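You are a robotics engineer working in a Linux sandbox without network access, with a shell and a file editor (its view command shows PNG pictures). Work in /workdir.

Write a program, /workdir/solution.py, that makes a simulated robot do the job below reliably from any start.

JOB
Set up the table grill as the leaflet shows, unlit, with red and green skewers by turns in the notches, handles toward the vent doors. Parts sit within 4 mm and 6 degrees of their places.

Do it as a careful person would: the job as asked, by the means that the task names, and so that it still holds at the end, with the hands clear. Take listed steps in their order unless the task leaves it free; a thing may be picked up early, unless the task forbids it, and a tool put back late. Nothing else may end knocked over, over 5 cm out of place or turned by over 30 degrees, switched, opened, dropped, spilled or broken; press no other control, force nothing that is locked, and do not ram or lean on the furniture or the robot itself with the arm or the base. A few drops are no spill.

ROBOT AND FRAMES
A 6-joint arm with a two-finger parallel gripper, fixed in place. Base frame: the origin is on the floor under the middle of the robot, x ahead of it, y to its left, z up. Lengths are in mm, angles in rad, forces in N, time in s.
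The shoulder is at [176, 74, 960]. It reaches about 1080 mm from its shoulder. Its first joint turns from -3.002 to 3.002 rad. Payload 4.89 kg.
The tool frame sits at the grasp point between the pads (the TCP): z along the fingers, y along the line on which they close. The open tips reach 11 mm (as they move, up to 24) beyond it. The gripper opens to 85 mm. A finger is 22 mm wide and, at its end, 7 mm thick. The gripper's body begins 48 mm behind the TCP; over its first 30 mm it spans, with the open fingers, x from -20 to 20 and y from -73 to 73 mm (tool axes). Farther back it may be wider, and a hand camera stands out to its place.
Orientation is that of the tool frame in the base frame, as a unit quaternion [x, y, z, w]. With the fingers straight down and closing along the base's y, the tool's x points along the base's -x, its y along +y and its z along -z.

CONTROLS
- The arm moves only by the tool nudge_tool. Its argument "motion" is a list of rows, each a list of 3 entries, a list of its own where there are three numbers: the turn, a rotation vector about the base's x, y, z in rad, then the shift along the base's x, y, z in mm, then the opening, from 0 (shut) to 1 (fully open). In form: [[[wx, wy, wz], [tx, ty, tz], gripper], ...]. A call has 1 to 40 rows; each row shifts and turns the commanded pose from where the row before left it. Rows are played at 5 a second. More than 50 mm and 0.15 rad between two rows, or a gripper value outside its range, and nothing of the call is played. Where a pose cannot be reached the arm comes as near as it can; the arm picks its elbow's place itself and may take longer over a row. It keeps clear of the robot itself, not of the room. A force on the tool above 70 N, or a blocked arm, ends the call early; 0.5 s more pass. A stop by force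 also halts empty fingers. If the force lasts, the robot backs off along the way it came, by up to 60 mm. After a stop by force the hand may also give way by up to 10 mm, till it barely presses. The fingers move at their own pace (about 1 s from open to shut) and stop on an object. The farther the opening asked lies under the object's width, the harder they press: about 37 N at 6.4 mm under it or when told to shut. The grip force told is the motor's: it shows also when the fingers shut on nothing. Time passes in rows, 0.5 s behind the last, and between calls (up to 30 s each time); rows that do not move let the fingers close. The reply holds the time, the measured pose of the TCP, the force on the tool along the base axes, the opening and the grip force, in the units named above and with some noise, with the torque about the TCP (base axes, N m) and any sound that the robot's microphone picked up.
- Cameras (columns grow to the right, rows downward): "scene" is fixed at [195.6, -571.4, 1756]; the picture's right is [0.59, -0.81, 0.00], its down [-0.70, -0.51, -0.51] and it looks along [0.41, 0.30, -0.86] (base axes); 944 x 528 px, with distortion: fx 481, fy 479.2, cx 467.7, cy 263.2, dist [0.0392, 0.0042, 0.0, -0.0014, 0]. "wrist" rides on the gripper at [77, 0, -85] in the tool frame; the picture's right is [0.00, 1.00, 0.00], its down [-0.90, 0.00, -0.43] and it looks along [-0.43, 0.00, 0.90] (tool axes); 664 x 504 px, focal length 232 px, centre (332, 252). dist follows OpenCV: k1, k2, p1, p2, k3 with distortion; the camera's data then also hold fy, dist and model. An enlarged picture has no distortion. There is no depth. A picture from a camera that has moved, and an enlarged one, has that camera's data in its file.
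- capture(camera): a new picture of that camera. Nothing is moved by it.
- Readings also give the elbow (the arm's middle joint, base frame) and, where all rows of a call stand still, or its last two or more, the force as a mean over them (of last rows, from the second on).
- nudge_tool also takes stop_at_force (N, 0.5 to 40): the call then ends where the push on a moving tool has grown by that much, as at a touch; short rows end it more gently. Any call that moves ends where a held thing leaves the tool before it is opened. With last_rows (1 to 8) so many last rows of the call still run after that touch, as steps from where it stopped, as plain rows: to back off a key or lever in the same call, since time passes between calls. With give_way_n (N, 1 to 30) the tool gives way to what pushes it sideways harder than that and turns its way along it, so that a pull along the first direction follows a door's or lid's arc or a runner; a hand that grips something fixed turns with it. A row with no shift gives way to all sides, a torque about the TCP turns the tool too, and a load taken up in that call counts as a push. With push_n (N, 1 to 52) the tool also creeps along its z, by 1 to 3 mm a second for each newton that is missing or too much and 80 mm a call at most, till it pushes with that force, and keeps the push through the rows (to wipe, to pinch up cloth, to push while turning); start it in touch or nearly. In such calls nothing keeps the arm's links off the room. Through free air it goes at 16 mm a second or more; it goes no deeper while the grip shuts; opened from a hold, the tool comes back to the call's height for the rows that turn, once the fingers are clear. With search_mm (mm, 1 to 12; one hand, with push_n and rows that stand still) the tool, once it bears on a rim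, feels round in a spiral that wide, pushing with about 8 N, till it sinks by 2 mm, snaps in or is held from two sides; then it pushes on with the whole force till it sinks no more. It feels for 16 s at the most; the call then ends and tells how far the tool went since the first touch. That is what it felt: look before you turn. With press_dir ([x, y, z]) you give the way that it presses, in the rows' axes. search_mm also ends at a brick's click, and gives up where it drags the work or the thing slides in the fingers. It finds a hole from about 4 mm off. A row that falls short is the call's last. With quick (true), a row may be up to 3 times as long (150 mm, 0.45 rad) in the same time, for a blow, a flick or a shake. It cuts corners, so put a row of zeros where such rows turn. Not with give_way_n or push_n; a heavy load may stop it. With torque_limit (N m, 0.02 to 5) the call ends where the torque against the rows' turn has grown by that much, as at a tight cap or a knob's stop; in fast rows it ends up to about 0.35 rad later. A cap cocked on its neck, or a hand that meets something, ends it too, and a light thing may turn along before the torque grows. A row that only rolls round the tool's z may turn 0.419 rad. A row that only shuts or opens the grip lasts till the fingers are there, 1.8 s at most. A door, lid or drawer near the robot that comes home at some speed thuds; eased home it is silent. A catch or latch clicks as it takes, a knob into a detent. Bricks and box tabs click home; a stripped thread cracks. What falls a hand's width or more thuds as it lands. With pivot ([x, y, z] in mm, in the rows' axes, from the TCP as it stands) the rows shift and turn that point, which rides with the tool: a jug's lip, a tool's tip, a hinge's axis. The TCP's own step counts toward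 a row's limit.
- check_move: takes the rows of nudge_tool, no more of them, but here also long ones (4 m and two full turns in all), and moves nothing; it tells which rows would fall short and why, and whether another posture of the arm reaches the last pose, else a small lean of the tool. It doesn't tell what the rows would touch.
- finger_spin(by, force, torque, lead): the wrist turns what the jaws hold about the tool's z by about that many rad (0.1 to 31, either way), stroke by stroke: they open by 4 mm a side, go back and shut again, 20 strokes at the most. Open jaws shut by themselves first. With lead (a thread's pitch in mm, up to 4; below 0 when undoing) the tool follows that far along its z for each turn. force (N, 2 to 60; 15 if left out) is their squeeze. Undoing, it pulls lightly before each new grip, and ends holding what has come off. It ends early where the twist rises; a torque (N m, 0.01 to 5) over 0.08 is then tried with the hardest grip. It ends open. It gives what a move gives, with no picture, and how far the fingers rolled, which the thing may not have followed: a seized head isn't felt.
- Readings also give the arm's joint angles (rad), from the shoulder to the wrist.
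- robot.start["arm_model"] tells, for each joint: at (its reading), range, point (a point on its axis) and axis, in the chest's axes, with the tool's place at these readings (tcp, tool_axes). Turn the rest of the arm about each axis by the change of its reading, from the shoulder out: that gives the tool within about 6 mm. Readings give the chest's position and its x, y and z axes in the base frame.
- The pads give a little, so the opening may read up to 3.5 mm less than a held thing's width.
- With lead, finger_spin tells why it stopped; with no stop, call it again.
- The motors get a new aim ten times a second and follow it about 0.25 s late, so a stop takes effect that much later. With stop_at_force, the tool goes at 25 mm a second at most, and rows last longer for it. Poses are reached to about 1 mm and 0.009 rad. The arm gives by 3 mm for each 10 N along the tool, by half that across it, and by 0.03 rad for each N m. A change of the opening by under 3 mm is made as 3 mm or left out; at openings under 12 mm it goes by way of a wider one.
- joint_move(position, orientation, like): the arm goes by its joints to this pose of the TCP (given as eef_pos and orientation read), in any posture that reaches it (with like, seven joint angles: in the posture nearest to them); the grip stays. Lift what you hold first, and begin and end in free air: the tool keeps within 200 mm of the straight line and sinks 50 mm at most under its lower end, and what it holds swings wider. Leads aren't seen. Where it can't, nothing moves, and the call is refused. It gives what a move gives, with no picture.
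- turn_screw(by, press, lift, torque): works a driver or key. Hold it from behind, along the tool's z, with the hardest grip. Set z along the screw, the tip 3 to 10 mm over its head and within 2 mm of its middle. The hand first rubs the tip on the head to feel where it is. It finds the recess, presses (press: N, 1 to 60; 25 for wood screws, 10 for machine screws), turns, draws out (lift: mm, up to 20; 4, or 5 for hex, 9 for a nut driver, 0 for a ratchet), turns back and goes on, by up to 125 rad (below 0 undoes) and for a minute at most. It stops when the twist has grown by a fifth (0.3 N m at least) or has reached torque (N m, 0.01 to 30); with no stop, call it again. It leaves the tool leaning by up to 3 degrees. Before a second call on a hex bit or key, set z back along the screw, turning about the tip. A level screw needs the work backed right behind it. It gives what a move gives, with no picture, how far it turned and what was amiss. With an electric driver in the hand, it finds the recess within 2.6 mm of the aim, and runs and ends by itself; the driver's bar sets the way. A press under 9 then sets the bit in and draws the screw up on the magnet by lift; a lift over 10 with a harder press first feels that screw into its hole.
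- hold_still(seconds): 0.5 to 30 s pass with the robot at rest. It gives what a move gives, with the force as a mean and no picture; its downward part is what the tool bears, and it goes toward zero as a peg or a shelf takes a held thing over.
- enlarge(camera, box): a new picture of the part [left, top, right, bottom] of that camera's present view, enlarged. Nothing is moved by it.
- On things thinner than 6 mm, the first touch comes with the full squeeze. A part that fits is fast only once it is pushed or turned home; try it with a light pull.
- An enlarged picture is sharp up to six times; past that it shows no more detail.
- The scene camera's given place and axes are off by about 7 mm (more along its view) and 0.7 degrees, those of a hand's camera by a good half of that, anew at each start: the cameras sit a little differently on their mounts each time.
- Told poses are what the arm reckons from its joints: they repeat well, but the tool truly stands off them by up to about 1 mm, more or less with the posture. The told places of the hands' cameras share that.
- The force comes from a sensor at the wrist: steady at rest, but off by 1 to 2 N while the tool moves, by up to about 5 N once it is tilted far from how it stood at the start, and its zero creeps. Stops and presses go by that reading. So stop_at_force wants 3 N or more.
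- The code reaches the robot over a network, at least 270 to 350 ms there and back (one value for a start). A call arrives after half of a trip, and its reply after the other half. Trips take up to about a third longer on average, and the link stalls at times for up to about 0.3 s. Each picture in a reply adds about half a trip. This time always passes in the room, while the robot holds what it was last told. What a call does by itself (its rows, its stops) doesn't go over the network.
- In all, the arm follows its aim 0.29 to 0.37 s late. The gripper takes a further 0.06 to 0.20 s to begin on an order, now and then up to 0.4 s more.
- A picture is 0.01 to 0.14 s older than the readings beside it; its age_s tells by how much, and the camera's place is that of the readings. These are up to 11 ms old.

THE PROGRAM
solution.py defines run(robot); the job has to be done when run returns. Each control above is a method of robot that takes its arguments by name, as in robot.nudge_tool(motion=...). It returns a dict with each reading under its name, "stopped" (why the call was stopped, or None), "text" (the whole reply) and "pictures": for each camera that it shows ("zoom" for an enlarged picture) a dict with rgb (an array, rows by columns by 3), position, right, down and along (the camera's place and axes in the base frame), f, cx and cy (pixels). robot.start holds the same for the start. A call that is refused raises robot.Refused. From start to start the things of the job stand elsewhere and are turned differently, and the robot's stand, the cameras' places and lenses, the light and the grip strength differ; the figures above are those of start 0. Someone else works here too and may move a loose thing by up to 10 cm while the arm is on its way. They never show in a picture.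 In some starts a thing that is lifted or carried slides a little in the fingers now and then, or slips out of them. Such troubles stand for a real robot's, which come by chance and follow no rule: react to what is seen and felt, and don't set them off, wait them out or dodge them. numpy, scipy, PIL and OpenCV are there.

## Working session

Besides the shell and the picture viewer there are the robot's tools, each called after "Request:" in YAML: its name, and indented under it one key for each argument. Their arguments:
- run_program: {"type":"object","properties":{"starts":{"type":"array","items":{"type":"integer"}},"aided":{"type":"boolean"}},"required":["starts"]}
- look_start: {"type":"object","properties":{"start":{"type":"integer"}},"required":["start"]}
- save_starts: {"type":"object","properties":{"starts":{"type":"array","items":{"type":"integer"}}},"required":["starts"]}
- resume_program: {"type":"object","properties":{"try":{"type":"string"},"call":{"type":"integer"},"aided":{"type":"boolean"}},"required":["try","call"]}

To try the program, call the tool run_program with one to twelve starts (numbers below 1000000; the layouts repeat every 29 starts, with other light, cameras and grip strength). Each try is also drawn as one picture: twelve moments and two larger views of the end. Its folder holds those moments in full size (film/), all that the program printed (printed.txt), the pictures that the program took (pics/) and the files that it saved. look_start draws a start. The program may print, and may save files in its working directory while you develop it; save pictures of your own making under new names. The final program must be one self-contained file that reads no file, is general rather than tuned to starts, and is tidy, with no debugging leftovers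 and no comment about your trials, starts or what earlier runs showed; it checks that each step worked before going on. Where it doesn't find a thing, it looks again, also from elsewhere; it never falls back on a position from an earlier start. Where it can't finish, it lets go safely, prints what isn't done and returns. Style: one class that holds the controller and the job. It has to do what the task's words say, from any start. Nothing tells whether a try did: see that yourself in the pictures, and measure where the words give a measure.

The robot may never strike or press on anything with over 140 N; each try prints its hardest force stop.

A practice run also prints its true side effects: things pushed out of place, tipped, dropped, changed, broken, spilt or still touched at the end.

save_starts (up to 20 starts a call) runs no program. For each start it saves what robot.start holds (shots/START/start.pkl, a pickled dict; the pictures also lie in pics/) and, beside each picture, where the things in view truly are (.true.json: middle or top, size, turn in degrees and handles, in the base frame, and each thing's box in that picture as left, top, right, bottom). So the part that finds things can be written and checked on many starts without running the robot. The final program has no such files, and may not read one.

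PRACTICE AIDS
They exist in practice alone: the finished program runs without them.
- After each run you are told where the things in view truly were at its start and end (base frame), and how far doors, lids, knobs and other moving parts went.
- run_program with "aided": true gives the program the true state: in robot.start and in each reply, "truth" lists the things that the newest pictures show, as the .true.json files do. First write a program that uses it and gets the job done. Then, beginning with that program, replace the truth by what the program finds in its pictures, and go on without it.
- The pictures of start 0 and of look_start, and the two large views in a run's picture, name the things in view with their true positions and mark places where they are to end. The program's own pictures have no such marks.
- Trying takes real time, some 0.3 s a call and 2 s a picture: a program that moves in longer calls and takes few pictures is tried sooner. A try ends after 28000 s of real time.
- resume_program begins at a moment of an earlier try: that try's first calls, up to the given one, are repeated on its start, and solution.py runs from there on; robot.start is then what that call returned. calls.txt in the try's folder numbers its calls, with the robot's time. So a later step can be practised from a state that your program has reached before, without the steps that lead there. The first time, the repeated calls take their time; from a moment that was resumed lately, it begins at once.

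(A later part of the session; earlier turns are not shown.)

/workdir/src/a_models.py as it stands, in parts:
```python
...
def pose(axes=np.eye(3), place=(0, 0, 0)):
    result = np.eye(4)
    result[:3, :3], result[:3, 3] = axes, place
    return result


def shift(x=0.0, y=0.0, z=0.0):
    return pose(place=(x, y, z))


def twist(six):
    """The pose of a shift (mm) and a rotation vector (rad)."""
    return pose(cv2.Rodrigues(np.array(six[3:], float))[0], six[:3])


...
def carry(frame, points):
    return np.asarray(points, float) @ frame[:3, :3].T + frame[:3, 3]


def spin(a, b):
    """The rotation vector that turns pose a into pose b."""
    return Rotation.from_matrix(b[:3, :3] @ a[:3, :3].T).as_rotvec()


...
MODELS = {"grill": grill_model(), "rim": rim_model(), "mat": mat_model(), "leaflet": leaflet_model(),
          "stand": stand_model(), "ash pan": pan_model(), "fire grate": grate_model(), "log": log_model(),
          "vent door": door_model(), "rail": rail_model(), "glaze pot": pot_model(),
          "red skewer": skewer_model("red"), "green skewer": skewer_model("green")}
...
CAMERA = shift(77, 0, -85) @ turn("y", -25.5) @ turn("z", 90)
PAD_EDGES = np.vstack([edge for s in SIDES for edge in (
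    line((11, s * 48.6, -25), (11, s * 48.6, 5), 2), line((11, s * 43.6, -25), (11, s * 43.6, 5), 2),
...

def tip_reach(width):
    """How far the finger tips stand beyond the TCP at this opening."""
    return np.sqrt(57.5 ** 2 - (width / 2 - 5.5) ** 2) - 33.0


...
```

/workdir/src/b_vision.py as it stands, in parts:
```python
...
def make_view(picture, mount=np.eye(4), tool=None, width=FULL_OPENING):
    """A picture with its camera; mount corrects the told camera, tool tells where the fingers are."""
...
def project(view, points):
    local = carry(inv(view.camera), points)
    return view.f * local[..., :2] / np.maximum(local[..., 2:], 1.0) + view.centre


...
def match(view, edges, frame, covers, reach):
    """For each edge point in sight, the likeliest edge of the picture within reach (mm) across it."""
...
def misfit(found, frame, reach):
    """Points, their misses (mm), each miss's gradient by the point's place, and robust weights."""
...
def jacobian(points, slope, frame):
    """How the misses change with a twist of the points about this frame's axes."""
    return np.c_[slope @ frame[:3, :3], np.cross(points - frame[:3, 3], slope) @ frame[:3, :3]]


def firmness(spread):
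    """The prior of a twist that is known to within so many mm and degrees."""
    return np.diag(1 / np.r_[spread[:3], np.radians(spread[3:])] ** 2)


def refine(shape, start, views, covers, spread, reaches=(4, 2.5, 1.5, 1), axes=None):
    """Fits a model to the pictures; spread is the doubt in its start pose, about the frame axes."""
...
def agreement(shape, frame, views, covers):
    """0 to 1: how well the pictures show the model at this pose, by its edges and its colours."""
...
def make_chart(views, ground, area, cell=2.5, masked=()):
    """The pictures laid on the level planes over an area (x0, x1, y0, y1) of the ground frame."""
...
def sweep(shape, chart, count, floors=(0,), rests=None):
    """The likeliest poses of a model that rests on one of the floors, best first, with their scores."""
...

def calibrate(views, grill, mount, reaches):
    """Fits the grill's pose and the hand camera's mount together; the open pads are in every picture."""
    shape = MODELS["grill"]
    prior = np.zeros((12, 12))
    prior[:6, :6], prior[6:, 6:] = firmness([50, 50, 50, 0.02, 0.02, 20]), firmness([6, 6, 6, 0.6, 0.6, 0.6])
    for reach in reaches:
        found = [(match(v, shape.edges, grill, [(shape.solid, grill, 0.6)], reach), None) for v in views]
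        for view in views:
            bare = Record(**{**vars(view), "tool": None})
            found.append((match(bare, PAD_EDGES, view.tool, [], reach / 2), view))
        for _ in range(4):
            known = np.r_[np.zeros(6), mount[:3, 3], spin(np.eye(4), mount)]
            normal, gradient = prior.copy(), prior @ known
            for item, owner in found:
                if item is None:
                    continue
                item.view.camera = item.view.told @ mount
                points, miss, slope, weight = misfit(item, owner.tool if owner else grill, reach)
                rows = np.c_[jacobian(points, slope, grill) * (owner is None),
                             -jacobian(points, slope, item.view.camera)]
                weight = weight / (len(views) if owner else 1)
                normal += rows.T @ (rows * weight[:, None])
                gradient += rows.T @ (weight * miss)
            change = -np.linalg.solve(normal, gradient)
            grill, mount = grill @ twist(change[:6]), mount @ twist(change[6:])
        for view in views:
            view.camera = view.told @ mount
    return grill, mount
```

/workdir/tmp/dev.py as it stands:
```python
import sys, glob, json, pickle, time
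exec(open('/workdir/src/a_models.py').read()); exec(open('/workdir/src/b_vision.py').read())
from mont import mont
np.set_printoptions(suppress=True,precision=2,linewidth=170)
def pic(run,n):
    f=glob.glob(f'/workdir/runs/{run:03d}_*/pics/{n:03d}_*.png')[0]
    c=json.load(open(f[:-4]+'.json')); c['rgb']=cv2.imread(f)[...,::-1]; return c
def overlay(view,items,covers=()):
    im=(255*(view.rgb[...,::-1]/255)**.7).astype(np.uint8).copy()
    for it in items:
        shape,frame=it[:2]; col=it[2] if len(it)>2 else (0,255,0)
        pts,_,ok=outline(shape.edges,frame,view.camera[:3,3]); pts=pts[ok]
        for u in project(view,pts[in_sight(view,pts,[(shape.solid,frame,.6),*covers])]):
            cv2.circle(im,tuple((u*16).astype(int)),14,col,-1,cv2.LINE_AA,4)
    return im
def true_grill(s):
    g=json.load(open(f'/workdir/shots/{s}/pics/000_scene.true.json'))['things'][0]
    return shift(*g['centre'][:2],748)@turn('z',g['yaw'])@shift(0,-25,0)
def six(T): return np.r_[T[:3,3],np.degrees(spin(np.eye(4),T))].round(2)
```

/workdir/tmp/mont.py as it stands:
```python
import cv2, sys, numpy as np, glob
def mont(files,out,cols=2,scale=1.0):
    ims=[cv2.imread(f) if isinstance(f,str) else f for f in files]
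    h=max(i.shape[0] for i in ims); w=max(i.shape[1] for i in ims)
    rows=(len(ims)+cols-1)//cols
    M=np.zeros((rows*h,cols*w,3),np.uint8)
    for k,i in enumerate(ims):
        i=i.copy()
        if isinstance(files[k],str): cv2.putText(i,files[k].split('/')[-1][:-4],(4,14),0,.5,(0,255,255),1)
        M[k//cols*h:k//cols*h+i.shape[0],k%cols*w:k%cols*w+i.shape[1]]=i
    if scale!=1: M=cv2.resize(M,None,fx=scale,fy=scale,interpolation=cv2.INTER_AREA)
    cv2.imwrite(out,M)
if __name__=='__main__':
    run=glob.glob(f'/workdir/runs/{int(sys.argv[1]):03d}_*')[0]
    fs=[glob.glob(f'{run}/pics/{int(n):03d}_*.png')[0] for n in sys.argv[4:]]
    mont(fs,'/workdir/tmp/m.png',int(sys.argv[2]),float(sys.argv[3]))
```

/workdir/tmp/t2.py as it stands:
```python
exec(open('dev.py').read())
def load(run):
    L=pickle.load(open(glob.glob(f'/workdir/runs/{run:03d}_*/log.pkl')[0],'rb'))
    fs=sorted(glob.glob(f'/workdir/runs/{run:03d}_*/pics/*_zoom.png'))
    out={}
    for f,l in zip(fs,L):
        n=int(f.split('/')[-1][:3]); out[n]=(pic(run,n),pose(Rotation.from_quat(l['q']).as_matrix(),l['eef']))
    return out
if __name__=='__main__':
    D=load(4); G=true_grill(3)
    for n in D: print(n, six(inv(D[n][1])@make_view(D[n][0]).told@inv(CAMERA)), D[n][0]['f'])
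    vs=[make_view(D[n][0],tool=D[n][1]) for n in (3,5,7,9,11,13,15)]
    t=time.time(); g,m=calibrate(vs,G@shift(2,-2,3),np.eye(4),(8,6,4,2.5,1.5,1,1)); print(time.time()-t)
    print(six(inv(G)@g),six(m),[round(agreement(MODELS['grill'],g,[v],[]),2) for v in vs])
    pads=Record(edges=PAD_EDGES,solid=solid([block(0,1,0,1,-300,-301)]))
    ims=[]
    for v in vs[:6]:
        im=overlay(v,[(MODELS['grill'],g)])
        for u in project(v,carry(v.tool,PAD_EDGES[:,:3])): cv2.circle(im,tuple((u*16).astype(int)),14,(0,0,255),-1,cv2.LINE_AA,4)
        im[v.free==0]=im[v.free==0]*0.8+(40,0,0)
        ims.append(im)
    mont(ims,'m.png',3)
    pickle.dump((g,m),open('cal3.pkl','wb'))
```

```bash
cd /workdir/tmp && grep step ../runs/006_start3/printed.txt | cut -c1-200; cat > t3.py <<'EOF'
exec(open('dev.py').read())
for s in range(19):
    d=pickle.load(open(f'../shots/{s}/start.pkl','rb'))
    T=pose(Rotation.from_quat(d['orientation']).as_matrix(),d['eef_pos'])
    print(s,six(inv(T)@make_view(d['pictures']['wrist']).told@inv(CAMERA)),d['pictures']['wrist']['f'],d['arm_model']['point'][0],d['arm_model']['range'][-1])
EOF
python3 t3.py; cat ../runs/004_start3/pics/003_zoom.json
```

```text
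step [0, 0, 0] [0, 0, 0] 1 -> [0. 0. 0.] [ 0.09  0.21 -0.  ] 40.2 [0.5, 0.6, 1.1] [-0.06, 0.12, -0.01]
step [0, 0, 0] [0, 0, 0] 1 -> [0.1 0.1 0. ] [0. 0. 0.] 41.5 [0.5, 0.7, 1.2] [-0.06, 0.11, -0.01]
step [0, 0, 0] [0, 0, 0] 1 -> [0. 0. 0.] [0. 0. 0.] 42.9 [0.5, 0.5, 1.0] [-0.05, 0.11, -0.01]
step [0, 0, 0] [0.3, 0, 0] 1 -> [0. 0. 0.] [0. 0. 0.] 44.3 [0.3, 0.4, 0.9] [-0.03, 0.09, 0.0]
step [0, 0, 0] [0.3, 0, 0] 1 -> [ 1.  -0.2  0. ] [0. 0. 0.] 45.6 [0.3, 0.5, 0.7] [-0.05, 0.09, -0.01]
step [0, 0, 0] [0.3, 0, 0] 1 -> [ 0.  -0.1  0. ] [0. 0. 0.] 47.0 [0.3, 0.3, 0.9] [-0.03, 0.09, 0.0]
step [0, 0, 0] [0.3, 0, 0] 1 -> [0. 0. 0.] [0. 0. 0.] 48.4 [0.5, 0.3, 0.8] [-0.03, 0.12, 0.0]
step [0, 0, 0] [0.3, 0, 0] 1 -> [ 0.4  0.7 -0.2] [0. 0. 0.] 49.7 [0.3, 0.6, 0.7] [-0.07, 0.07, -0.01]
step [0, 0, 0] [0.3, 0, 0] 1 -> [ 0.7 -0.4  0.1] [0. 0. 0.] 51.1 [0.4, 0.1, 0.2] [0.0, 0.09, -0.01]
step [0, 0, 0] [0.3, 0, 0] 1 -> [0. 0. 0.] [0. 0. 0.] 52.5 [0.3, 0.2, 0.6] [-0.01, 0.07, -0.01]
step [0, 0, 0] [0.3, 0, 0] 1 -> [-0.1  0.   0. ] [0. 0. 0.] 53.9 [0.3, 0.2, 0.5] [-0.02, 0.07, -0.01]
step [0, 0, 0] [0, -0.6, 0] 1 -> [ 1.  -0.4  0.1] [0. 0. 0.] 55.2 [0.0, 0.1, 0.8] [0.0, 0.02, -0.01]
step [0, 0, 0] [0, -0.6, 0] 1 -> [-0.4 -0.9  0.1] [0. 0. 0.] 56.6 [-0.2, 0.2, 0.2] [-0.01, 0.0, -0.01]
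step [0, 0, 0] [0, -0.6, 0] 1 -> [0. 0. 0.] [0. 0. 0.] 57.9 [0.0, 0.3, 0.3] [-0.04, 0.03, -0.02]
step [0, 0, 0] [0, -0.6, 0] 1 -> [-0.4 -0.9 -0.3] [0. 0. 0.] 59.3 [0.3, 0.2, 0.0] [-0.02, 0.07, -0.01]
step [0, 0, 0] [0, -0.6, 0] 1 -> [ 0.4 -1.3  0.2] [0. 0. 0.] 60.6 [0.4, 0.4, 0.1] [-0.04, 0.1, 0.0]
step [0, 0, 0] [0, -0.6, 0] 1 -> [0.  0.1 0. ] [0. 0. 0.] 62.0 [0.6, 0.4, 0.1] [-0.05, 0.13, 0.0]
step [0, 0, 0.002] [0, 0, 0] 1 -> [0. 0. 0.] [0. 0. 0.] 63.4 [0.6, 0.4, 0.1] [-0.05, 0.12, 0.0]
step [0, 0, 0.002] [0, 0, 0] 1 -> [0. 0. 0.] [0. 0. 0.] 64.8 [0.5, 0.5, 0.0] [-0.05, 0.11, 0.01]
step [0, 0, 0.002] [0, 0, 0] 1 -> [0. 0. 0.] [0. 0. 0.] 66.2 [0.7, 0.7, 0.0] [-0.08, 0.14, 0.01]
step [0, 0, 0.002] [0, 0, 0] 1 -> [0. 0. 0.] [-0.04 -0.11  0.36] 67.6 [0.4, 0.6, 0.1] [-0.07, 0.1, 0.01]
step [0, 0, 0.002] [0, 0, 0] 1 -> [0. 0. 0.] [0. 0. 0.] 69.0 [0.6, 0.4, 0.1] [-0.04, 0.13, 0.0]
step [0, 0, 0] [0, 0, -3] 1 -> [ 0.   0.1 -3. ] [0. 0. 0.] 70.4 [0.1, 0.2, 0.5] [0.0, 0.02, 0.01]
step [0, 0, 0] [0, 0, -3] 1 -> [ 0.   0.  -3.1] [-0.15 -0.06  0.  ] 71.8 [0.6, -0.5, 1.2] [0.08, 0.1, 0.0]
step [0, 0, 0] [0, 0, -3] 1 -> [ 0.  -0.3 -3.1] [ 0.15  0.06 -0.  ] 73.1 [0.3, -0.3, 0.7] [0.03, 0.04, 0.0]
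step [0, 0, 0] [0, 0, -3] 1 -> [ 0.   0.3 -2.9] [0. 0. 0.] 74.5 [0.2, -0.4, 0.5] [0.07, 0.04, 0.02]
step [0, 0, 0] [0, 0, -3] 1 -> [-0.2 -0.1 -3.1] [0. 0. 0.] 75.8 [0.2, -0.4, 0.4] [0.07, 0.04, 0.0]
step [0, 0, 0] [0, 0, -1] 8 -> [ 0.   0.  -8.2] [0. 0. 0.] 78.6 [0.5, -1.0, 1.0] [0.17, 0.08, -0.01]
step [0, 0, 0] [0, 0, -1] 8 -> [ 0.4 -0.3 -7.4] [0. 0. 0.] 81.4 [-0.1, -0.2, 0.3] [0.04, 0.01, 0.0]
step [0, 0, 0] [0, 0, -1] 8 -> [-0.2  0.1 -7.7] [0. 0. 0.] 84.2 [-0.4, 0.0, 0.5] [0.0, -0.06, 0.01]
step [0, 0, 0] [0, 0, 8] 1 -> [ 0.  -0.3  7.3] [-0.15 -0.06  0.  ] 85.6 [0.3, -0.5, -0.1] [0.08, 0.05, -0.01]
step [0, 0, 0] [0, 0, 8] 1 -> [0.  0.3 8.2] [ 0.15  0.06 -0.  ] 87.1 [0.0, -0.6, 0.1] [0.11, -0.01, -0.01]
step [0, 0, 0] [0, 0, 8] 1 -> [0.  0.  8.2] [0. 0. 0.] 88.6 [-0.1, -0.7, -0.2] [0.11, -0.01, -0.02]
0 [-0.31 -1.   -0.71  0.07 -0.01  0.02] 231.6 [60.0, 0.0, 0.0] [-3.05433, 3.05433]
1 [-1.35  0.44 -0.75  0.04 -0.04 -0.09] 231.6 [60.0, 0.0, 0.0] [-3.05433, 3.05433]
2 [ 0.79  0.68 -0.73 -0.06  0.13 -0.03] 231.6 [60.0, 0.0, 0.0] [-3.05433, 3.05433]
3 [-0.64 -0.14 -0.55  0.15  0.04  0.01] 231.6 [60.0, 0.0, 0.0] [-3.05433, 3.05433]
4 [ 0.54  0.84 -0.65 -0.01  0.08  0.06] 231.6 [60.0, 0.0, 0.0] [-3.05433, 3.05433]
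5 [-0.16  1.04 -0.36 -0.02  0.03 -0.04] 231.6 [60.0, 0.0, 0.0] [-3.05433, 3.05433]
6 [-0.62 -0.29 -0.31 -0.03  0.1   0.02] 231.6 [60.0, 0.0, 0.0] [-3.05433, 3.05433]
7 [-0.9   0.14 -0.41  0.07  0.06 -0.03] 231.6 [60.0, 0.0, 0.0] [-3.05433, 3.05433]
8 [ 0.8  -0.26 -0.8  -0.03 -0.07 -0.01] 231.6 [60.0, 0.0, 0.0] [-3.05433, 3.05433]
9 [ 0.43 -0.2  -0.27  0.09 -0.05  0.05] 231.6 [60.0, 0.0, 0.0] [-3.05433, 3.05433]
10 [-0.85  0.47 -0.36  0.02  0.03 -0.  ] 231.6 [60.0, 0.0, 0.0] [-3.05433, 3.05433]
11 [-1.   -0.44 -0.61  0.03  0.06 -0.04] 231.6 [60.0, 0.0, 0.0] [-3.05433, 3.05433]
12 [ 0.88  0.53 -0.54 -0.1   0.12  0.01] 231.6 [60.0, 0.0, 0.0] [-3.05433, 3.05433]
13 [-0.66  1.01 -0.63 -0.02  0.06  0.07] 231.6 [60.0, 0.0, 0.0] [-3.05433, 3.05433]
14 [ 0.42 -0.34 -0.39 -0.07  0.08  0.06] 231.6 [60.0, 0.0, 0.0] [-3.05433, 3.05433]
15 [-0.35  0.64 -0.56  0.01  0.1   0.05] 231.6 [60.0, 0.0, 0.0] [-3.05433, 3.05433]
16 [ 0.47 -0.02 -0.84 -0.01  0.04  0.02] 231.6 [60.0, 0.0, 0.0] [-3.05433, 3.05433]
17 [-0.16 -0.7  -0.55 -0.08 -0.11  0.01] 231.6 [60.0, 0.0, 0.0] [-3.05433, 3.05433]
18 [-0.53 -0.58 -0.41 -0.03  0.03 -0.06] 231.6 [60.0, 0.0, 0.0] [-3.05433, 3.05433]
{"position": [557.6, -316.5, 1218.8], "right": [0.7045, 0.7097, -0.0005], "down": [0.7097, -0.7045, 0.0068], "along": [0.0045, -0.0052, -1.0], "f": 463.3, "cx": 332.0, "cy": 252.0, "age_s": 0.098}
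```

```bash
cd /workdir/tmp && cat > t3.py <<'EOF'
exec(open('t2.py').read().split("if __name__")[0])
A=[];B=[]
for run in (4,5):
  D=load(run)
  for n in D:
    T=D[n][1]; c=make_view(D[n][0]).told
    e=(c@inv(CAMERA))[:3,3]-T[:3,3]
    if norm(e)<5:
        e=c[:3,3]-carry(T,CAMERA[:3,3])
        print(run,n,e, T[:3,3]); A.append(np.c_[T[:3,:3],np.eye(3)]);B.append(e)
A=np.vstack(A);B=np.hstack(B); x=np.linalg.lstsq(A,B,rcond=None)[0]; print(x,(A@x-B).reshape(-1,3).std(0), B.reshape(-1,3).std(0))
for s in range(19):
    d=pickle.load(open(f'../shots/{s}/start.pkl','rb'))
    T=pose(Rotation.from_quat(d['orientation']).as_matrix(),d['eef_pos'])
    print(s,np.array(d['eef_pos'])-d['arm_model']['tcp']-d['chest position'],d['pictures']['wrist']['position']-carry(T,CAMERA[:3,3]))
EOF
python3 t3.py
```

```text
4 3 [ 0.78 -0.1   0.65] [ 580.8 -340.  1108.5]
4 6 [ 0.84 -0.56  0.74] [ 497.1 -256.2 1096.2]
4 9 [ 1.2  -0.16  0.19] [ 586.9 -289.2 1106.4]
4 12 [0.61 0.19 0.4 ] [ 529.8 -346.5 1106.3]
4 15 [ 0.34 -0.52  0.41] [ 557.9 -230.7 1097.3]
4 17 [0.96 0.2  0.49] [ 472.5 -317.2 1095.7]
4 20 [ 1.12 -0.64  0.45] [ 425.9 -185.6 1035.7]
4 22 [ 0.85 -0.43  0.45] [ 483.1 -165.1  926.8]
4 25 [ 1.66 -0.5   0.28] [ 545.4 -227.1  952.2]
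4 27 [0.6  0.07 0.56] [ 551.9 -204.5  949.5]
4 30 [ 1.08 -0.27  0.44] [602.3  56.9 901.6]
4 32 [0.46 0.23 0.7 ] [683.3 -26.2 923.6]
4 35 [ 0.55 -0.34  0.12] [704.8  40.5 914.7]
5 4 [ 1.07 -0.32  0.68] [ 658.2 -418.6 1066.3]
5 5 [ 0.97 -0.22  0.58] [ 658.2 -418.6 1066.3]
5 6 [ 0.97 -0.22  0.68] [ 658.2 -418.6 1066.3]
5 7 [ 0.97 -0.22  0.68] [ 658.2 -418.6 1066.3]
5 8 [ 0.97 -0.22  0.68] [ 658.2 -418.6 1066.3]
5 9 [ 0.97 -0.22  0.58] [ 658.2 -418.6 1066.3]
5 10 [ 0.97 -0.22  0.68] [ 658.2 -418.6 1066.3]
5 11 [ 0.97 -0.22  0.58] [ 658.2 -418.6 1066.3]
5 12 [ 0.97 -0.22  0.58] [ 658.2 -418.6 1066.3]
5 13 [ 0.97 -0.22  0.68] [ 658.2 -418.6 1066.3]
5 17 [ 0.7  -0.09  0.17] [ 659.4 -418.3  998.8]
5 20 [ 0.73 -0.33  0.29] [ 669.7 -362.2  995. ]
5 22 [ 0.61 -0.63  0.62] [ 720.  -311.3  958.1]
5 25 [1.11 0.05 0.5 ] [ 562.5 -417.7  983.8]
5 27 [1.27 0.15 0.66] [ 406.7 -525.6  950.2]
5 30 [1.07 0.1  0.63] [ 317.4 -616.9  914.4]
5 33 [ 0.96 -0.31  0.32] [ 357.7 -500.2  943.9]
5 35 [ 1.38 -0.11  0.78] [ 180.7 -356.5  892. ]
5 38 [ 1.05 -0.15  0.4 ] [ 280.7 -455.9  928.4]
5 40 [ 0.92 -0.15  0.66] [ 198.8 -475.2  915.2]
5 43 [ 0.94 -0.65  0.29] [ 323.6 -203.5  898.1]
5 45 [0.67 0.18 0.57] [ 482.9 -241.2  968.2]
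5 48 [ 0.82 -0.19  0.36] [534.8  -5.4 905.1]
5 50 [0.39 0.21 0.16] [ 630.3 -100.5  938.9]
5 53 [ 0.28 -0.31  0.62] [653.8 -31.9 927.1]
5 55 [0.74 0.31 0.4 ] [ 739.4 -180.2  950.3]
5 58 [-0.33  0.24  0.57] [829.5 -89.6 915. ]
5 60 [ 0.93 -0.28  0.61] [679.5 -99.5 923.9]
5 63 [1.1  0.09 0.4 ] [ 760.  -179.9  950.7]
5 65 [ 0.72 -0.19  0.15] [874.8 -43.1 943.4]
5 68 [ 1.03 -0.22  0.45] [809.2 -13.3 904.9]
5 70 [0.75 0.44 0.89] [ 841.4 -122.3  923.5]
5 73 [ 0.77 -0.82  0.49] [896.4  30.  923.9]
5 77 [ 1.05 -0.15  0.76] [588.1 133.8 860.7]
5 79 [1.22 0.6  0.53] [575.6  -3.  896.8]
5 83 [ 1.31 -0.19  0.26] [ 410.1 -125.   917.3]
5 99 [ 0.32 -0.26  0.71] [ 509.9 -126.5 1098.1]
5 103 [ 0.51 -0.82  0.91] [ 509.4 -127.  1098.1]
[-0.25  0.01  0.51  0.73 -0.01  0.97] [0.25 0.23 0.18] [0.32 0.3  0.19]
0 [0.3 0.1 0.1] [ 0.3  -0.86  0.7 ]
1 [-0.2 -0.3 -0.2] [1.3  0.38 0.7 ]
2 [0.1 0.1 0. ] [-0.6   0.55  0.9 ]
3 [-0.   0.1 -0.1] [0.7 0.1 0.6]
4 [-0.2 -0.1  0.1] [-0.43  0.9   0.75]
5 [0.3 0.1 0.1] [0.2  0.94 0.4 ]
6 [0.  0.1 0.2] [ 0.77 -0.3   0.45]
7 [-0.1  0.  -0.1] [1.  0.2 0.5]
8 [-0.2 -0.1 -0.1] [-0.9  -0.33  0.7 ]
9 [-0.2  0.1  0.2] [-0.5  0.   0.2]
10 [0.  0.2 0.1] [0.9 0.5 0.4]
11 [-0.1  0.   0. ] [ 1.1  -0.45  0.7 ]
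12 [ 0.2  0.  -0.1] [-0.7  0.4  0.7]
13 [ 0.1 -0.1 -0.1] [0.74 1.08 0.71]
14 [-0.1 -0.3  0.1] [-0.3  -0.37  0.5 ]
15 [0.3 0.  0. ] [0.5  0.72 0.7 ]
16 [-0.1  0.3 -0.2] [-0.4  0.   0.9]
17 [ 0.   0.2 -0.1] [-0.  -0.8  0.4]
18 [ 0.  -0.1  0.2] [ 0.57 -0.7   0.45]
```

```bash
cd /workdir/tmp && python3 - <<'EOF'
import re
s=open('t2.py').read()
s=s.replace("    for n in D: print(n, six(inv(D[n][1])@make_view(D[n][0]).told@inv(CAMERA)), D[n][0]['f'])\n","")
s=s.replace("(3,5,7,9,11,13,15)","(3,6,9,12,15,17,20)").replace("out[n]=(pic(run,n),pose(Rotation.from_quat(l['q']).as_matrix(),l['eef']))","out[n]=(pic(run,n),make_view(pic(run,n)).told@inv(CAMERA))")
open('t2.py','w').write(s)
EOF
python3 t2.py
```

```text
0.23445463180541992
[ 0.84  1.32  0.65 -0.11 -0.12 -0.06] [0.97 3.02 7.58 0.4  0.54 0.22] [np.float64(0.78), np.float64(0.77), np.float64(0.76), np.float64(0.7), np.float64(0.74), np.float64(0.74), np.float64(0.65)]
```

View /workdir/tmp/m.png

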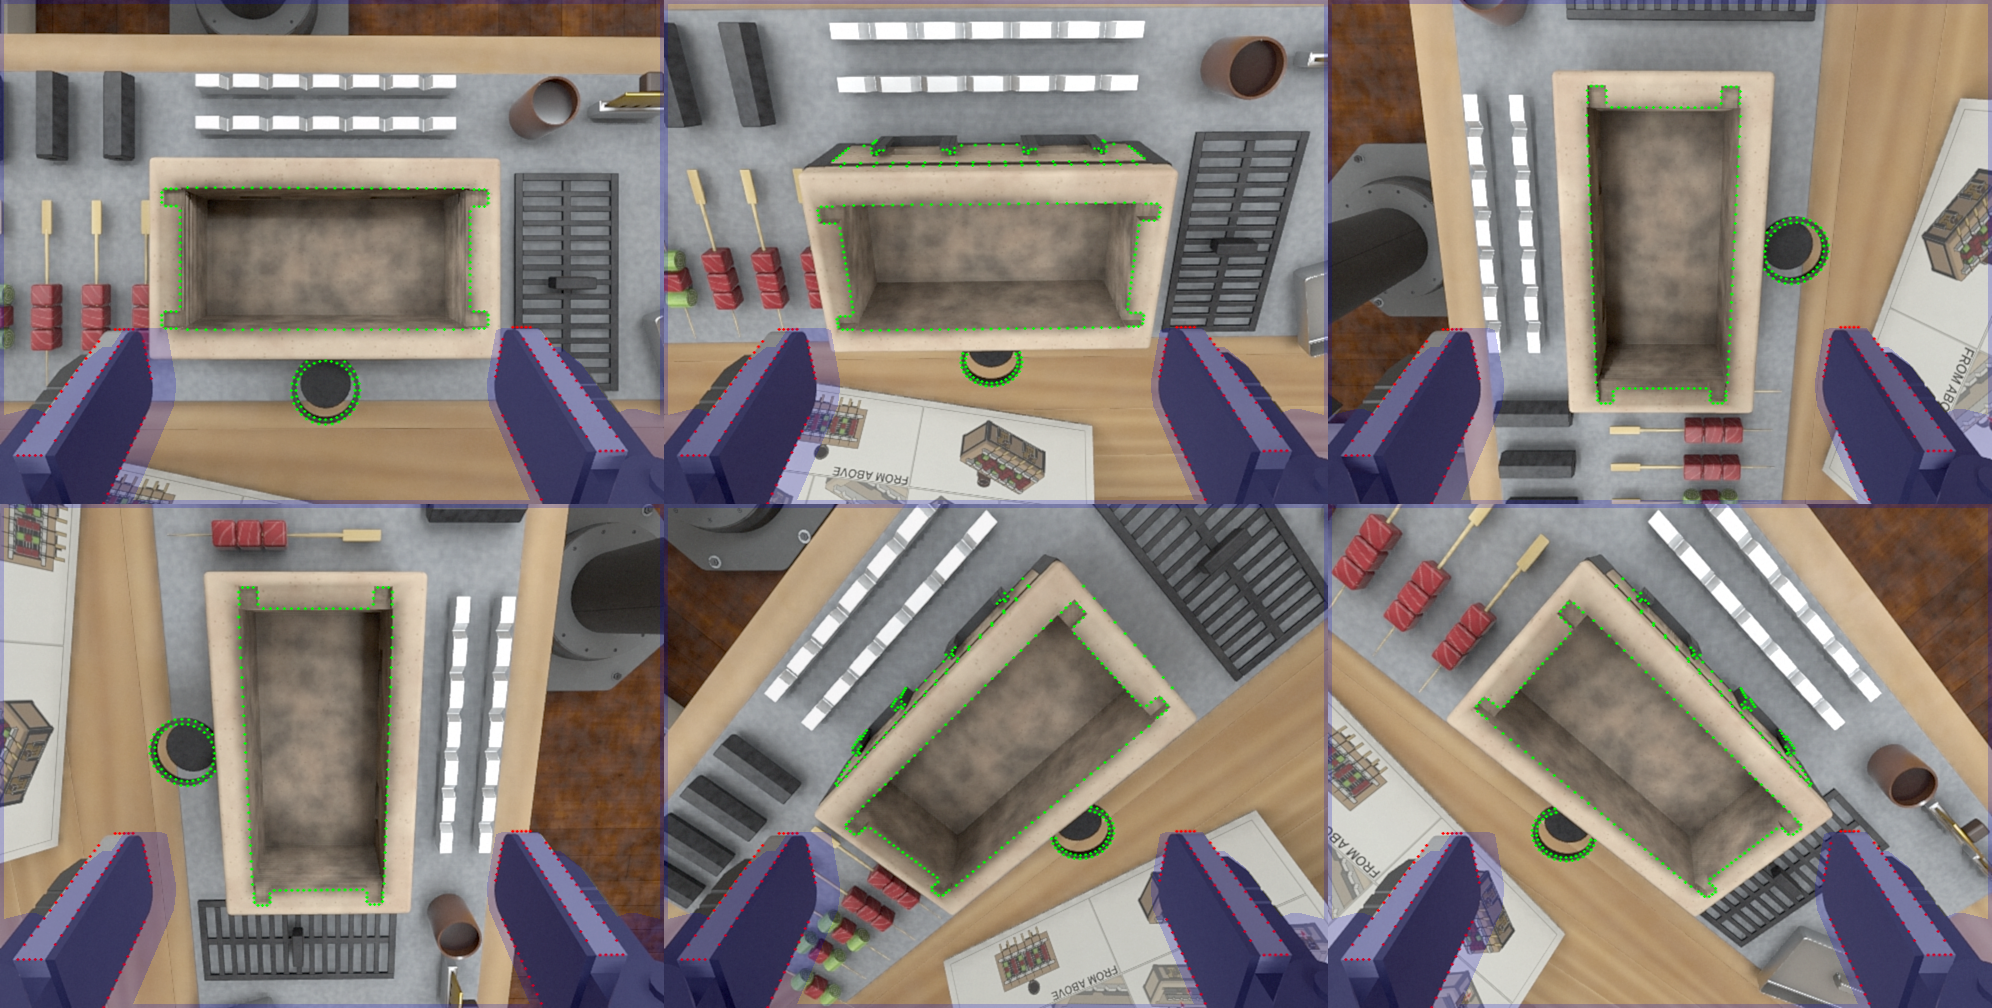

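```bash
cd /workdir/tmp && cat > t4.py <<'EOF'
exec(open('t2.py').read().split("if __name__")[0])
D=load(4); E=load(5); G=true_grill(3)
P0=PAD_EDGES.copy()
def cal(items):
    global PAD_EDGES
    vs=[make_view(p,tool=t) for p,t in items]
    PAD_EDGES=P0[:1]
    g,m=calibrate(vs,G@shift(1,1,1),twist([1,3,7,.006,.009,.004]),(4,2.5,1.5,1,1,1,1))
    PAD_EDGES=P0
    print(six(inv(G)@g),six(m)); return g,m
cal([D[n] for n in (3,6,9,12,15,17,20)])
cal([D[n] for n in (3,9,12,20)])
g,m=cal([D[n] for n in (3,6,9,12,15,17,20,22,25,27)]+[E[n] for n in (17,20,22,25)])
pickle.dump((g,m),open('cal3.pkl','wb'))
v=make_view(D[6][0],m,tool=D[6][1])
ims=[]
for x0 in (0,464):
    K=5; im=cv2.resize((255*(v.rgb[310:504,x0:x0+200,::-1]/255)**.55).astype(np.uint8),None,fx=K,fy=K,interpolation=cv2.INTER_CUBIC)
    for u in project(v,carry(v.tool,PAD_EDGES[:,:3])): cv2.circle(im,tuple((((u-(x0,310)+.5)*K-.5)*16).astype(int)),30,(0,0,255),-1,cv2.LINE_AA,4)
    ims.append(im)
mont(ims,'m.png',2)
EOF
sed -i 's/firmness(\[50, 50, 50, 0.02, 0.02, 20\])/firmness([50, 50, 50, 1e-4, 1e-4, 20])/' ../src/b_vision.py; python3 t4.py
```

```text
[ 0.73  1.53  1.06 -0.   -0.   -0.2 ] [1.29 3.01 6.8  0.36 0.49 0.38]
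[ 0.6   1.52  0.93 -0.   -0.   -0.25] [1.66 2.6  6.63 0.31 0.44 0.39]
[ 0.48  1.37  1.28 -0.   -0.   -0.04] [1.17 2.93 6.72 0.37 0.52 0.21]
```

View /workdir/tmp/m.png

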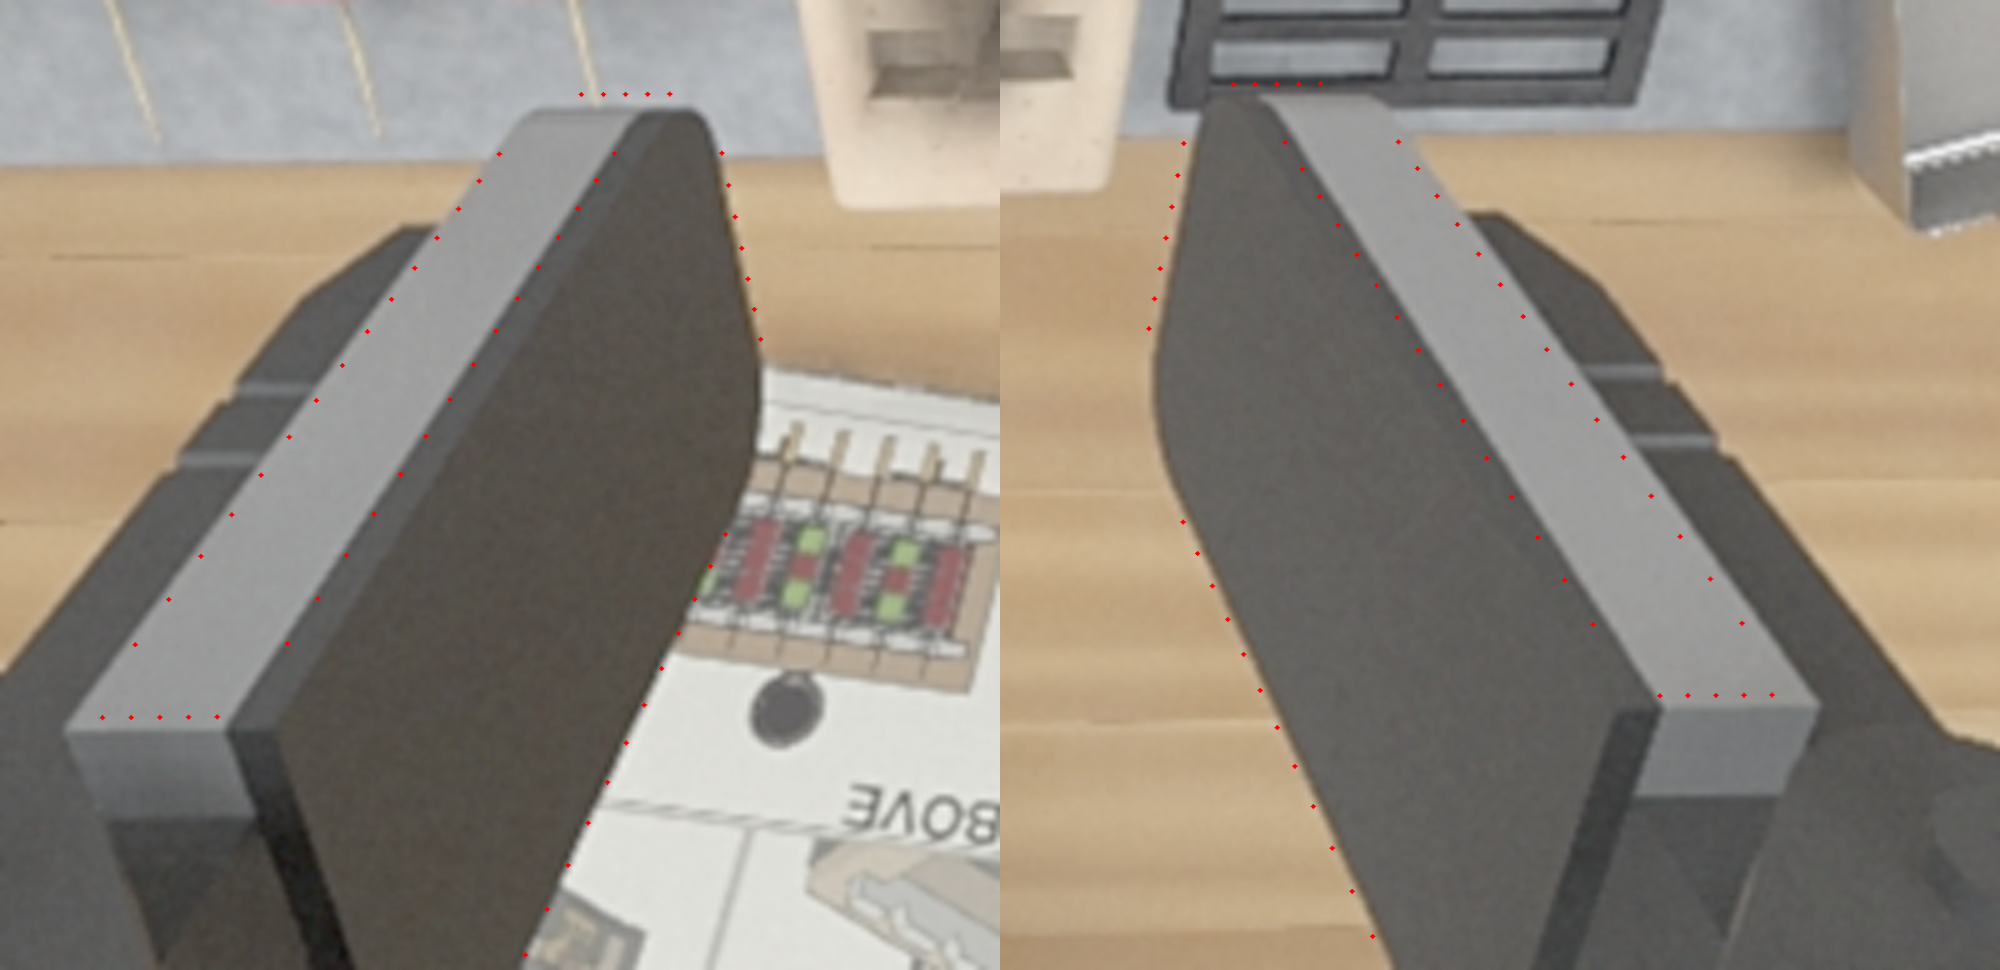

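```bash
cd /workdir/tmp && python3 - <<'EOF'
s=open('../src/b_vision.py').read()
i=s.index('def calibrate(')
s=s[:i]+'''def calibrate(views, grill, mount, reaches):
    """Fits the level grill's pose and the hand camera's mount together."""
    shape = MODELS["grill"]
    prior = np.zeros((12, 12))
    prior[:6, :6], prior[6:, 6:] = firmness([50, 50, 50, 1e-4, 1e-4, 20]), firmness([6, 6, 6, 0.6, 0.6, 0.6])
    for reach in reaches:
        found = [match(view, shape.edges, grill, [(shape.solid, grill, 0.6)], reach) for view in views]
        for _ in range(4):
            normal, gradient = prior.copy(), prior @ np.r_[np.zeros(6), mount[:3, 3], spin(np.eye(4), mount)]
            for item in filter(None, found):
                points, miss, slope, weight = misfit(item, grill, reach)
                rows = np.c_[jacobian(points, slope, grill), -jacobian(points, slope, item.view.camera)]
                normal += rows.T @ (rows * weight[:, None])
                gradient += rows.T @ (weight * miss)
            change = -np.linalg.solve(normal, gradient)
            grill, mount = grill @ twist(change[:6]), mount @ twist(change[6:])
            for view in views:
                view.camera = view.told @ mount
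    return grill, mount
'''
open('../src/b_vision.py','w').write(s)
s=open('../src/a_models.py').read()
i=s.index('PAD_EDGES ='); j=s.index('def tip_reach')
s=s[:i]+'\n\n'+s[j:]
open('../src/a_models.py','w').write(s)
EOF
cat > t5.py <<'EOF'
exec(open('t2.py').read().split("if __name__")[0])
D=load(4); E=load(5); G,m=pickle.load(open('cal3.pkl','rb'))
def V(d,ns): return [make_view(d[n][0],m,tool=d[n][1]) for n in ns]
cases=[('ash pan',V(E,(65,68,70,73)),(-435,74)),('fire grate',V(E,(55,58,60,63)),(-240,26)),('glaze pot',V(E,(48,50,53)),(-204,-140)),
('log',V(E,(35,38,40)),(328,-135)),('rail',V(E,(43,45)),(0,-168)),('vent door',V(D,(30,32,35)),(-295,-146)),('red skewer',V(E,(27,30,33)),(271,58)),('green skewer',V(E,(27,30,33)),(319,58))]
ims=[]
for k,vs,(x,y) in cases:
    sh=MODELS[k]; t=time.time()
    ch=make_chart(vs,G,(x-30,x+30,y-30,y+30))
    r=sweep(sh,ch,4); t1=time.time()-t
    res=[]
    for sc,f in r:
        f2=refine(sh,f,vs,[],[5,5,5,8,8,8],(5,3,2,1.5,1,1))
        res.append((agreement(sh,f2,vs,[]),sc,f,f2))
        print(k,round(sc,2),six(inv(G)@f),'->',six(inv(G)@f2),round(res[-1][0],2))
    print('  time',round(t1,2),round(time.time()-t,2))
    f2=max(res,key=lambda a:a[0])[3]
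    ims+= [overlay(v,[(sh,f2)]) for v in vs[:2]]
mont(ims[:8],'a.png',3); mont(ims[8:],'b.png',3)
EOF
python3 t5.py
```

```text
ash pan 0.95 [-435.    74.    -0.    -0.     0.    18.9] -> [-435.03   73.54   -0.74   -1.4    -0.16   18.31] 0.83
ash pan 0.7 [-420.    79.    -0.    -0.     0.    18.9] -> [-422.38   77.08   -0.15   -1.44    0.42   18.94] 0.59
ash pan 0.64 [-450.    69.     0.    -0.     0.    18.9] -> [-448.64   69.13   -0.91   -1.42   -0.26   18.24] 0.56
ash pan 0.62 [-432.5    59.     -0.     -0.     -0.     16.54] -> [-431.28   60.36   -1.59    2.51    0.09   18.34] 0.41
  time 0.17 0.35
fire grate 0.88 [-242.5    23.5    -0.      0.     -0.     89.74] -> [-240.13   24.83   -0.28    0.12    0.15   90.  ] 0.8
fire grate 0.74 [-242.5    41.      0.      0.     -0.     89.74] -> [-240.15   39.38   -0.2     0.26   -0.02   90.03] 0.58
fire grate 0.71 [-240.      8.5     0.      0.     -0.     89.74] -> [-240.15   10.18   -0.22    0.22    0.01   90.03] 0.57
fire grate 0.63 [-240.     56.     -0.      0.     -0.     89.74] -> [-240.15   53.96   -0.21    0.27    0.03   90.03] 0.48
  time 0.23 0.46
glaze pot 0.72 [-206.5  -140.     -0.     -0.      0.   -112.42] -> [-205.39 -140.9    -1.2    -0.74   -0.82 -141.64] 0.55
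glaze pot 0.54 [-199.28 -154.31   -2.      3.59  -22.56 -160.49] -> [-205.85 -144.52   -1.2    -3.51   -6.37 -142.58] 0.47
glaze pot 0.53 [-189.46 -138.68   -2.     13.35  -11.08  -78.85] -> [-205.37 -140.88   -1.31   -1.01   -1.28 -113.95] 0.53
glaze pot 0.53 [-209.5  -128.49   -2.     15.75    3.46   24.6 ] -> [-205.99 -140.14   -1.38    0.05    1.61   -4.85] 0.51
  time 0.35 0.47
log 0.87 [ 328.   -135.     13.4    -0.     -0.     86.82] -> [ 328.26 -135.06   12.93    0.1     0.35   90.03] 0.81
log 0.6 [ 328.   -152.5    13.4    -0.     -0.     86.82] -> [ 328.25 -150.39   13.03    0.32    0.3    89.98] 0.49
log 0.57 [ 328.   -117.5    13.4     0.      0.     93.49] -> [ 328.25 -117.17   13.04    0.33    0.27   90.01] 0.41
log 0.38 [ 333.   -135.     13.4    -0.      0.    106.85] -> [ 332.66 -134.59   10.76    5.54    0.81  102.47] 0.15
  time 0.2 0.32
rail 0.88 [   0. -168.   -0.   -0.   -0.   -0.] -> [   0.24 -168.87   -0.31   -3.02   -0.17   -0.01] 0.83
rail 0.6 [  30. -168.   -0.   -0.   -0.   -0.] -> [  31.27 -168.87   -0.18   -2.95   -0.26   -0.03] 0.48
rail 0.59 [ -25.   -168.      0.     -0.      0.    179.29] -> [ -24.41 -168.96   -0.25    0.12   -5.15 -179.91] 0.51
rail 0.5 [  10.   -180.5    -0.     -0.      0.    179.29] -> [  12.23 -181.95   -0.56   -0.35    8.27  179.76] 0.28
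  time 0.09 0.19
vent door 0.94 [-295. -146.    0.   -0.   -0.   -0.] -> [-295.58 -144.62   -0.16    1.36    0.24    0.37] 0.34
vent door 0.79 [-294.37 -145.98    0.     -0.     -0.   -176.37] -> [-295.69 -144.34   -0.04   -0.68    3.01 -179.03] 0.37
vent door 0.77 [-294.37 -178.48    0.     -0.     -0.   -176.37] -> [-294.94 -185.47   -0.69    0.51   -9.82 -179.6 ] 0.18
vent door 0.73 [-311.87 -178.48    0.     -0.     -0.   -176.37] -> [-311.05 -185.62   -0.57    0.61    9.91  179.66] 0.16
  time 0.52 0.66
red skewer 0.92 [271.   56.8  10.   -0.   -0.   -0. ] -> [270.98  58.04   8.9   -0.44   0.88   0.09] 0.78
red skewer 0.69 [270.93  56.7   10.    -0.     0.   179.8 ] -> [ 270.86   57.74    9.35   -2.69   -1.55 -179.91] 0.58
red skewer 0.56 [271.15  76.8   10.    -0.    -0.    -0.39] -> [271.04  78.03   9.87   0.14   1.22   0.04] 0.45
red skewer 0.46 [270.93  39.2   10.    -0.     0.   179.8 ] -> [ 270.93   37.88   10.02   -2.74   -0.85 -179.8 ] 0.37
  time 0.19 0.33
green skewer 0.94 [319.   56.8  10.   -0.   -0.   -0. ] -> [319.24  58.09   9.56  -0.18  -1.87  -0.03] 0.77
green skewer 0.69 [318.93  56.7   10.    -0.     0.   179.8 ] -> [319.23  57.96   9.52  -2.97   1.12 179.89] 0.58
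green skewer 0.35 [323.62  57.79  10.    -0.    -0.    21.7 ] -> [324.05  57.37  12.74  -0.83  12.73  21.51] 0.09
green skewer 0.34 [314.51  57.74  10.    -0.    -0.   -22.09] -> [313.84  59.52  10.45  -0.52   2.9  -21.2 ] 0.11
  time 0.19 0.32
```

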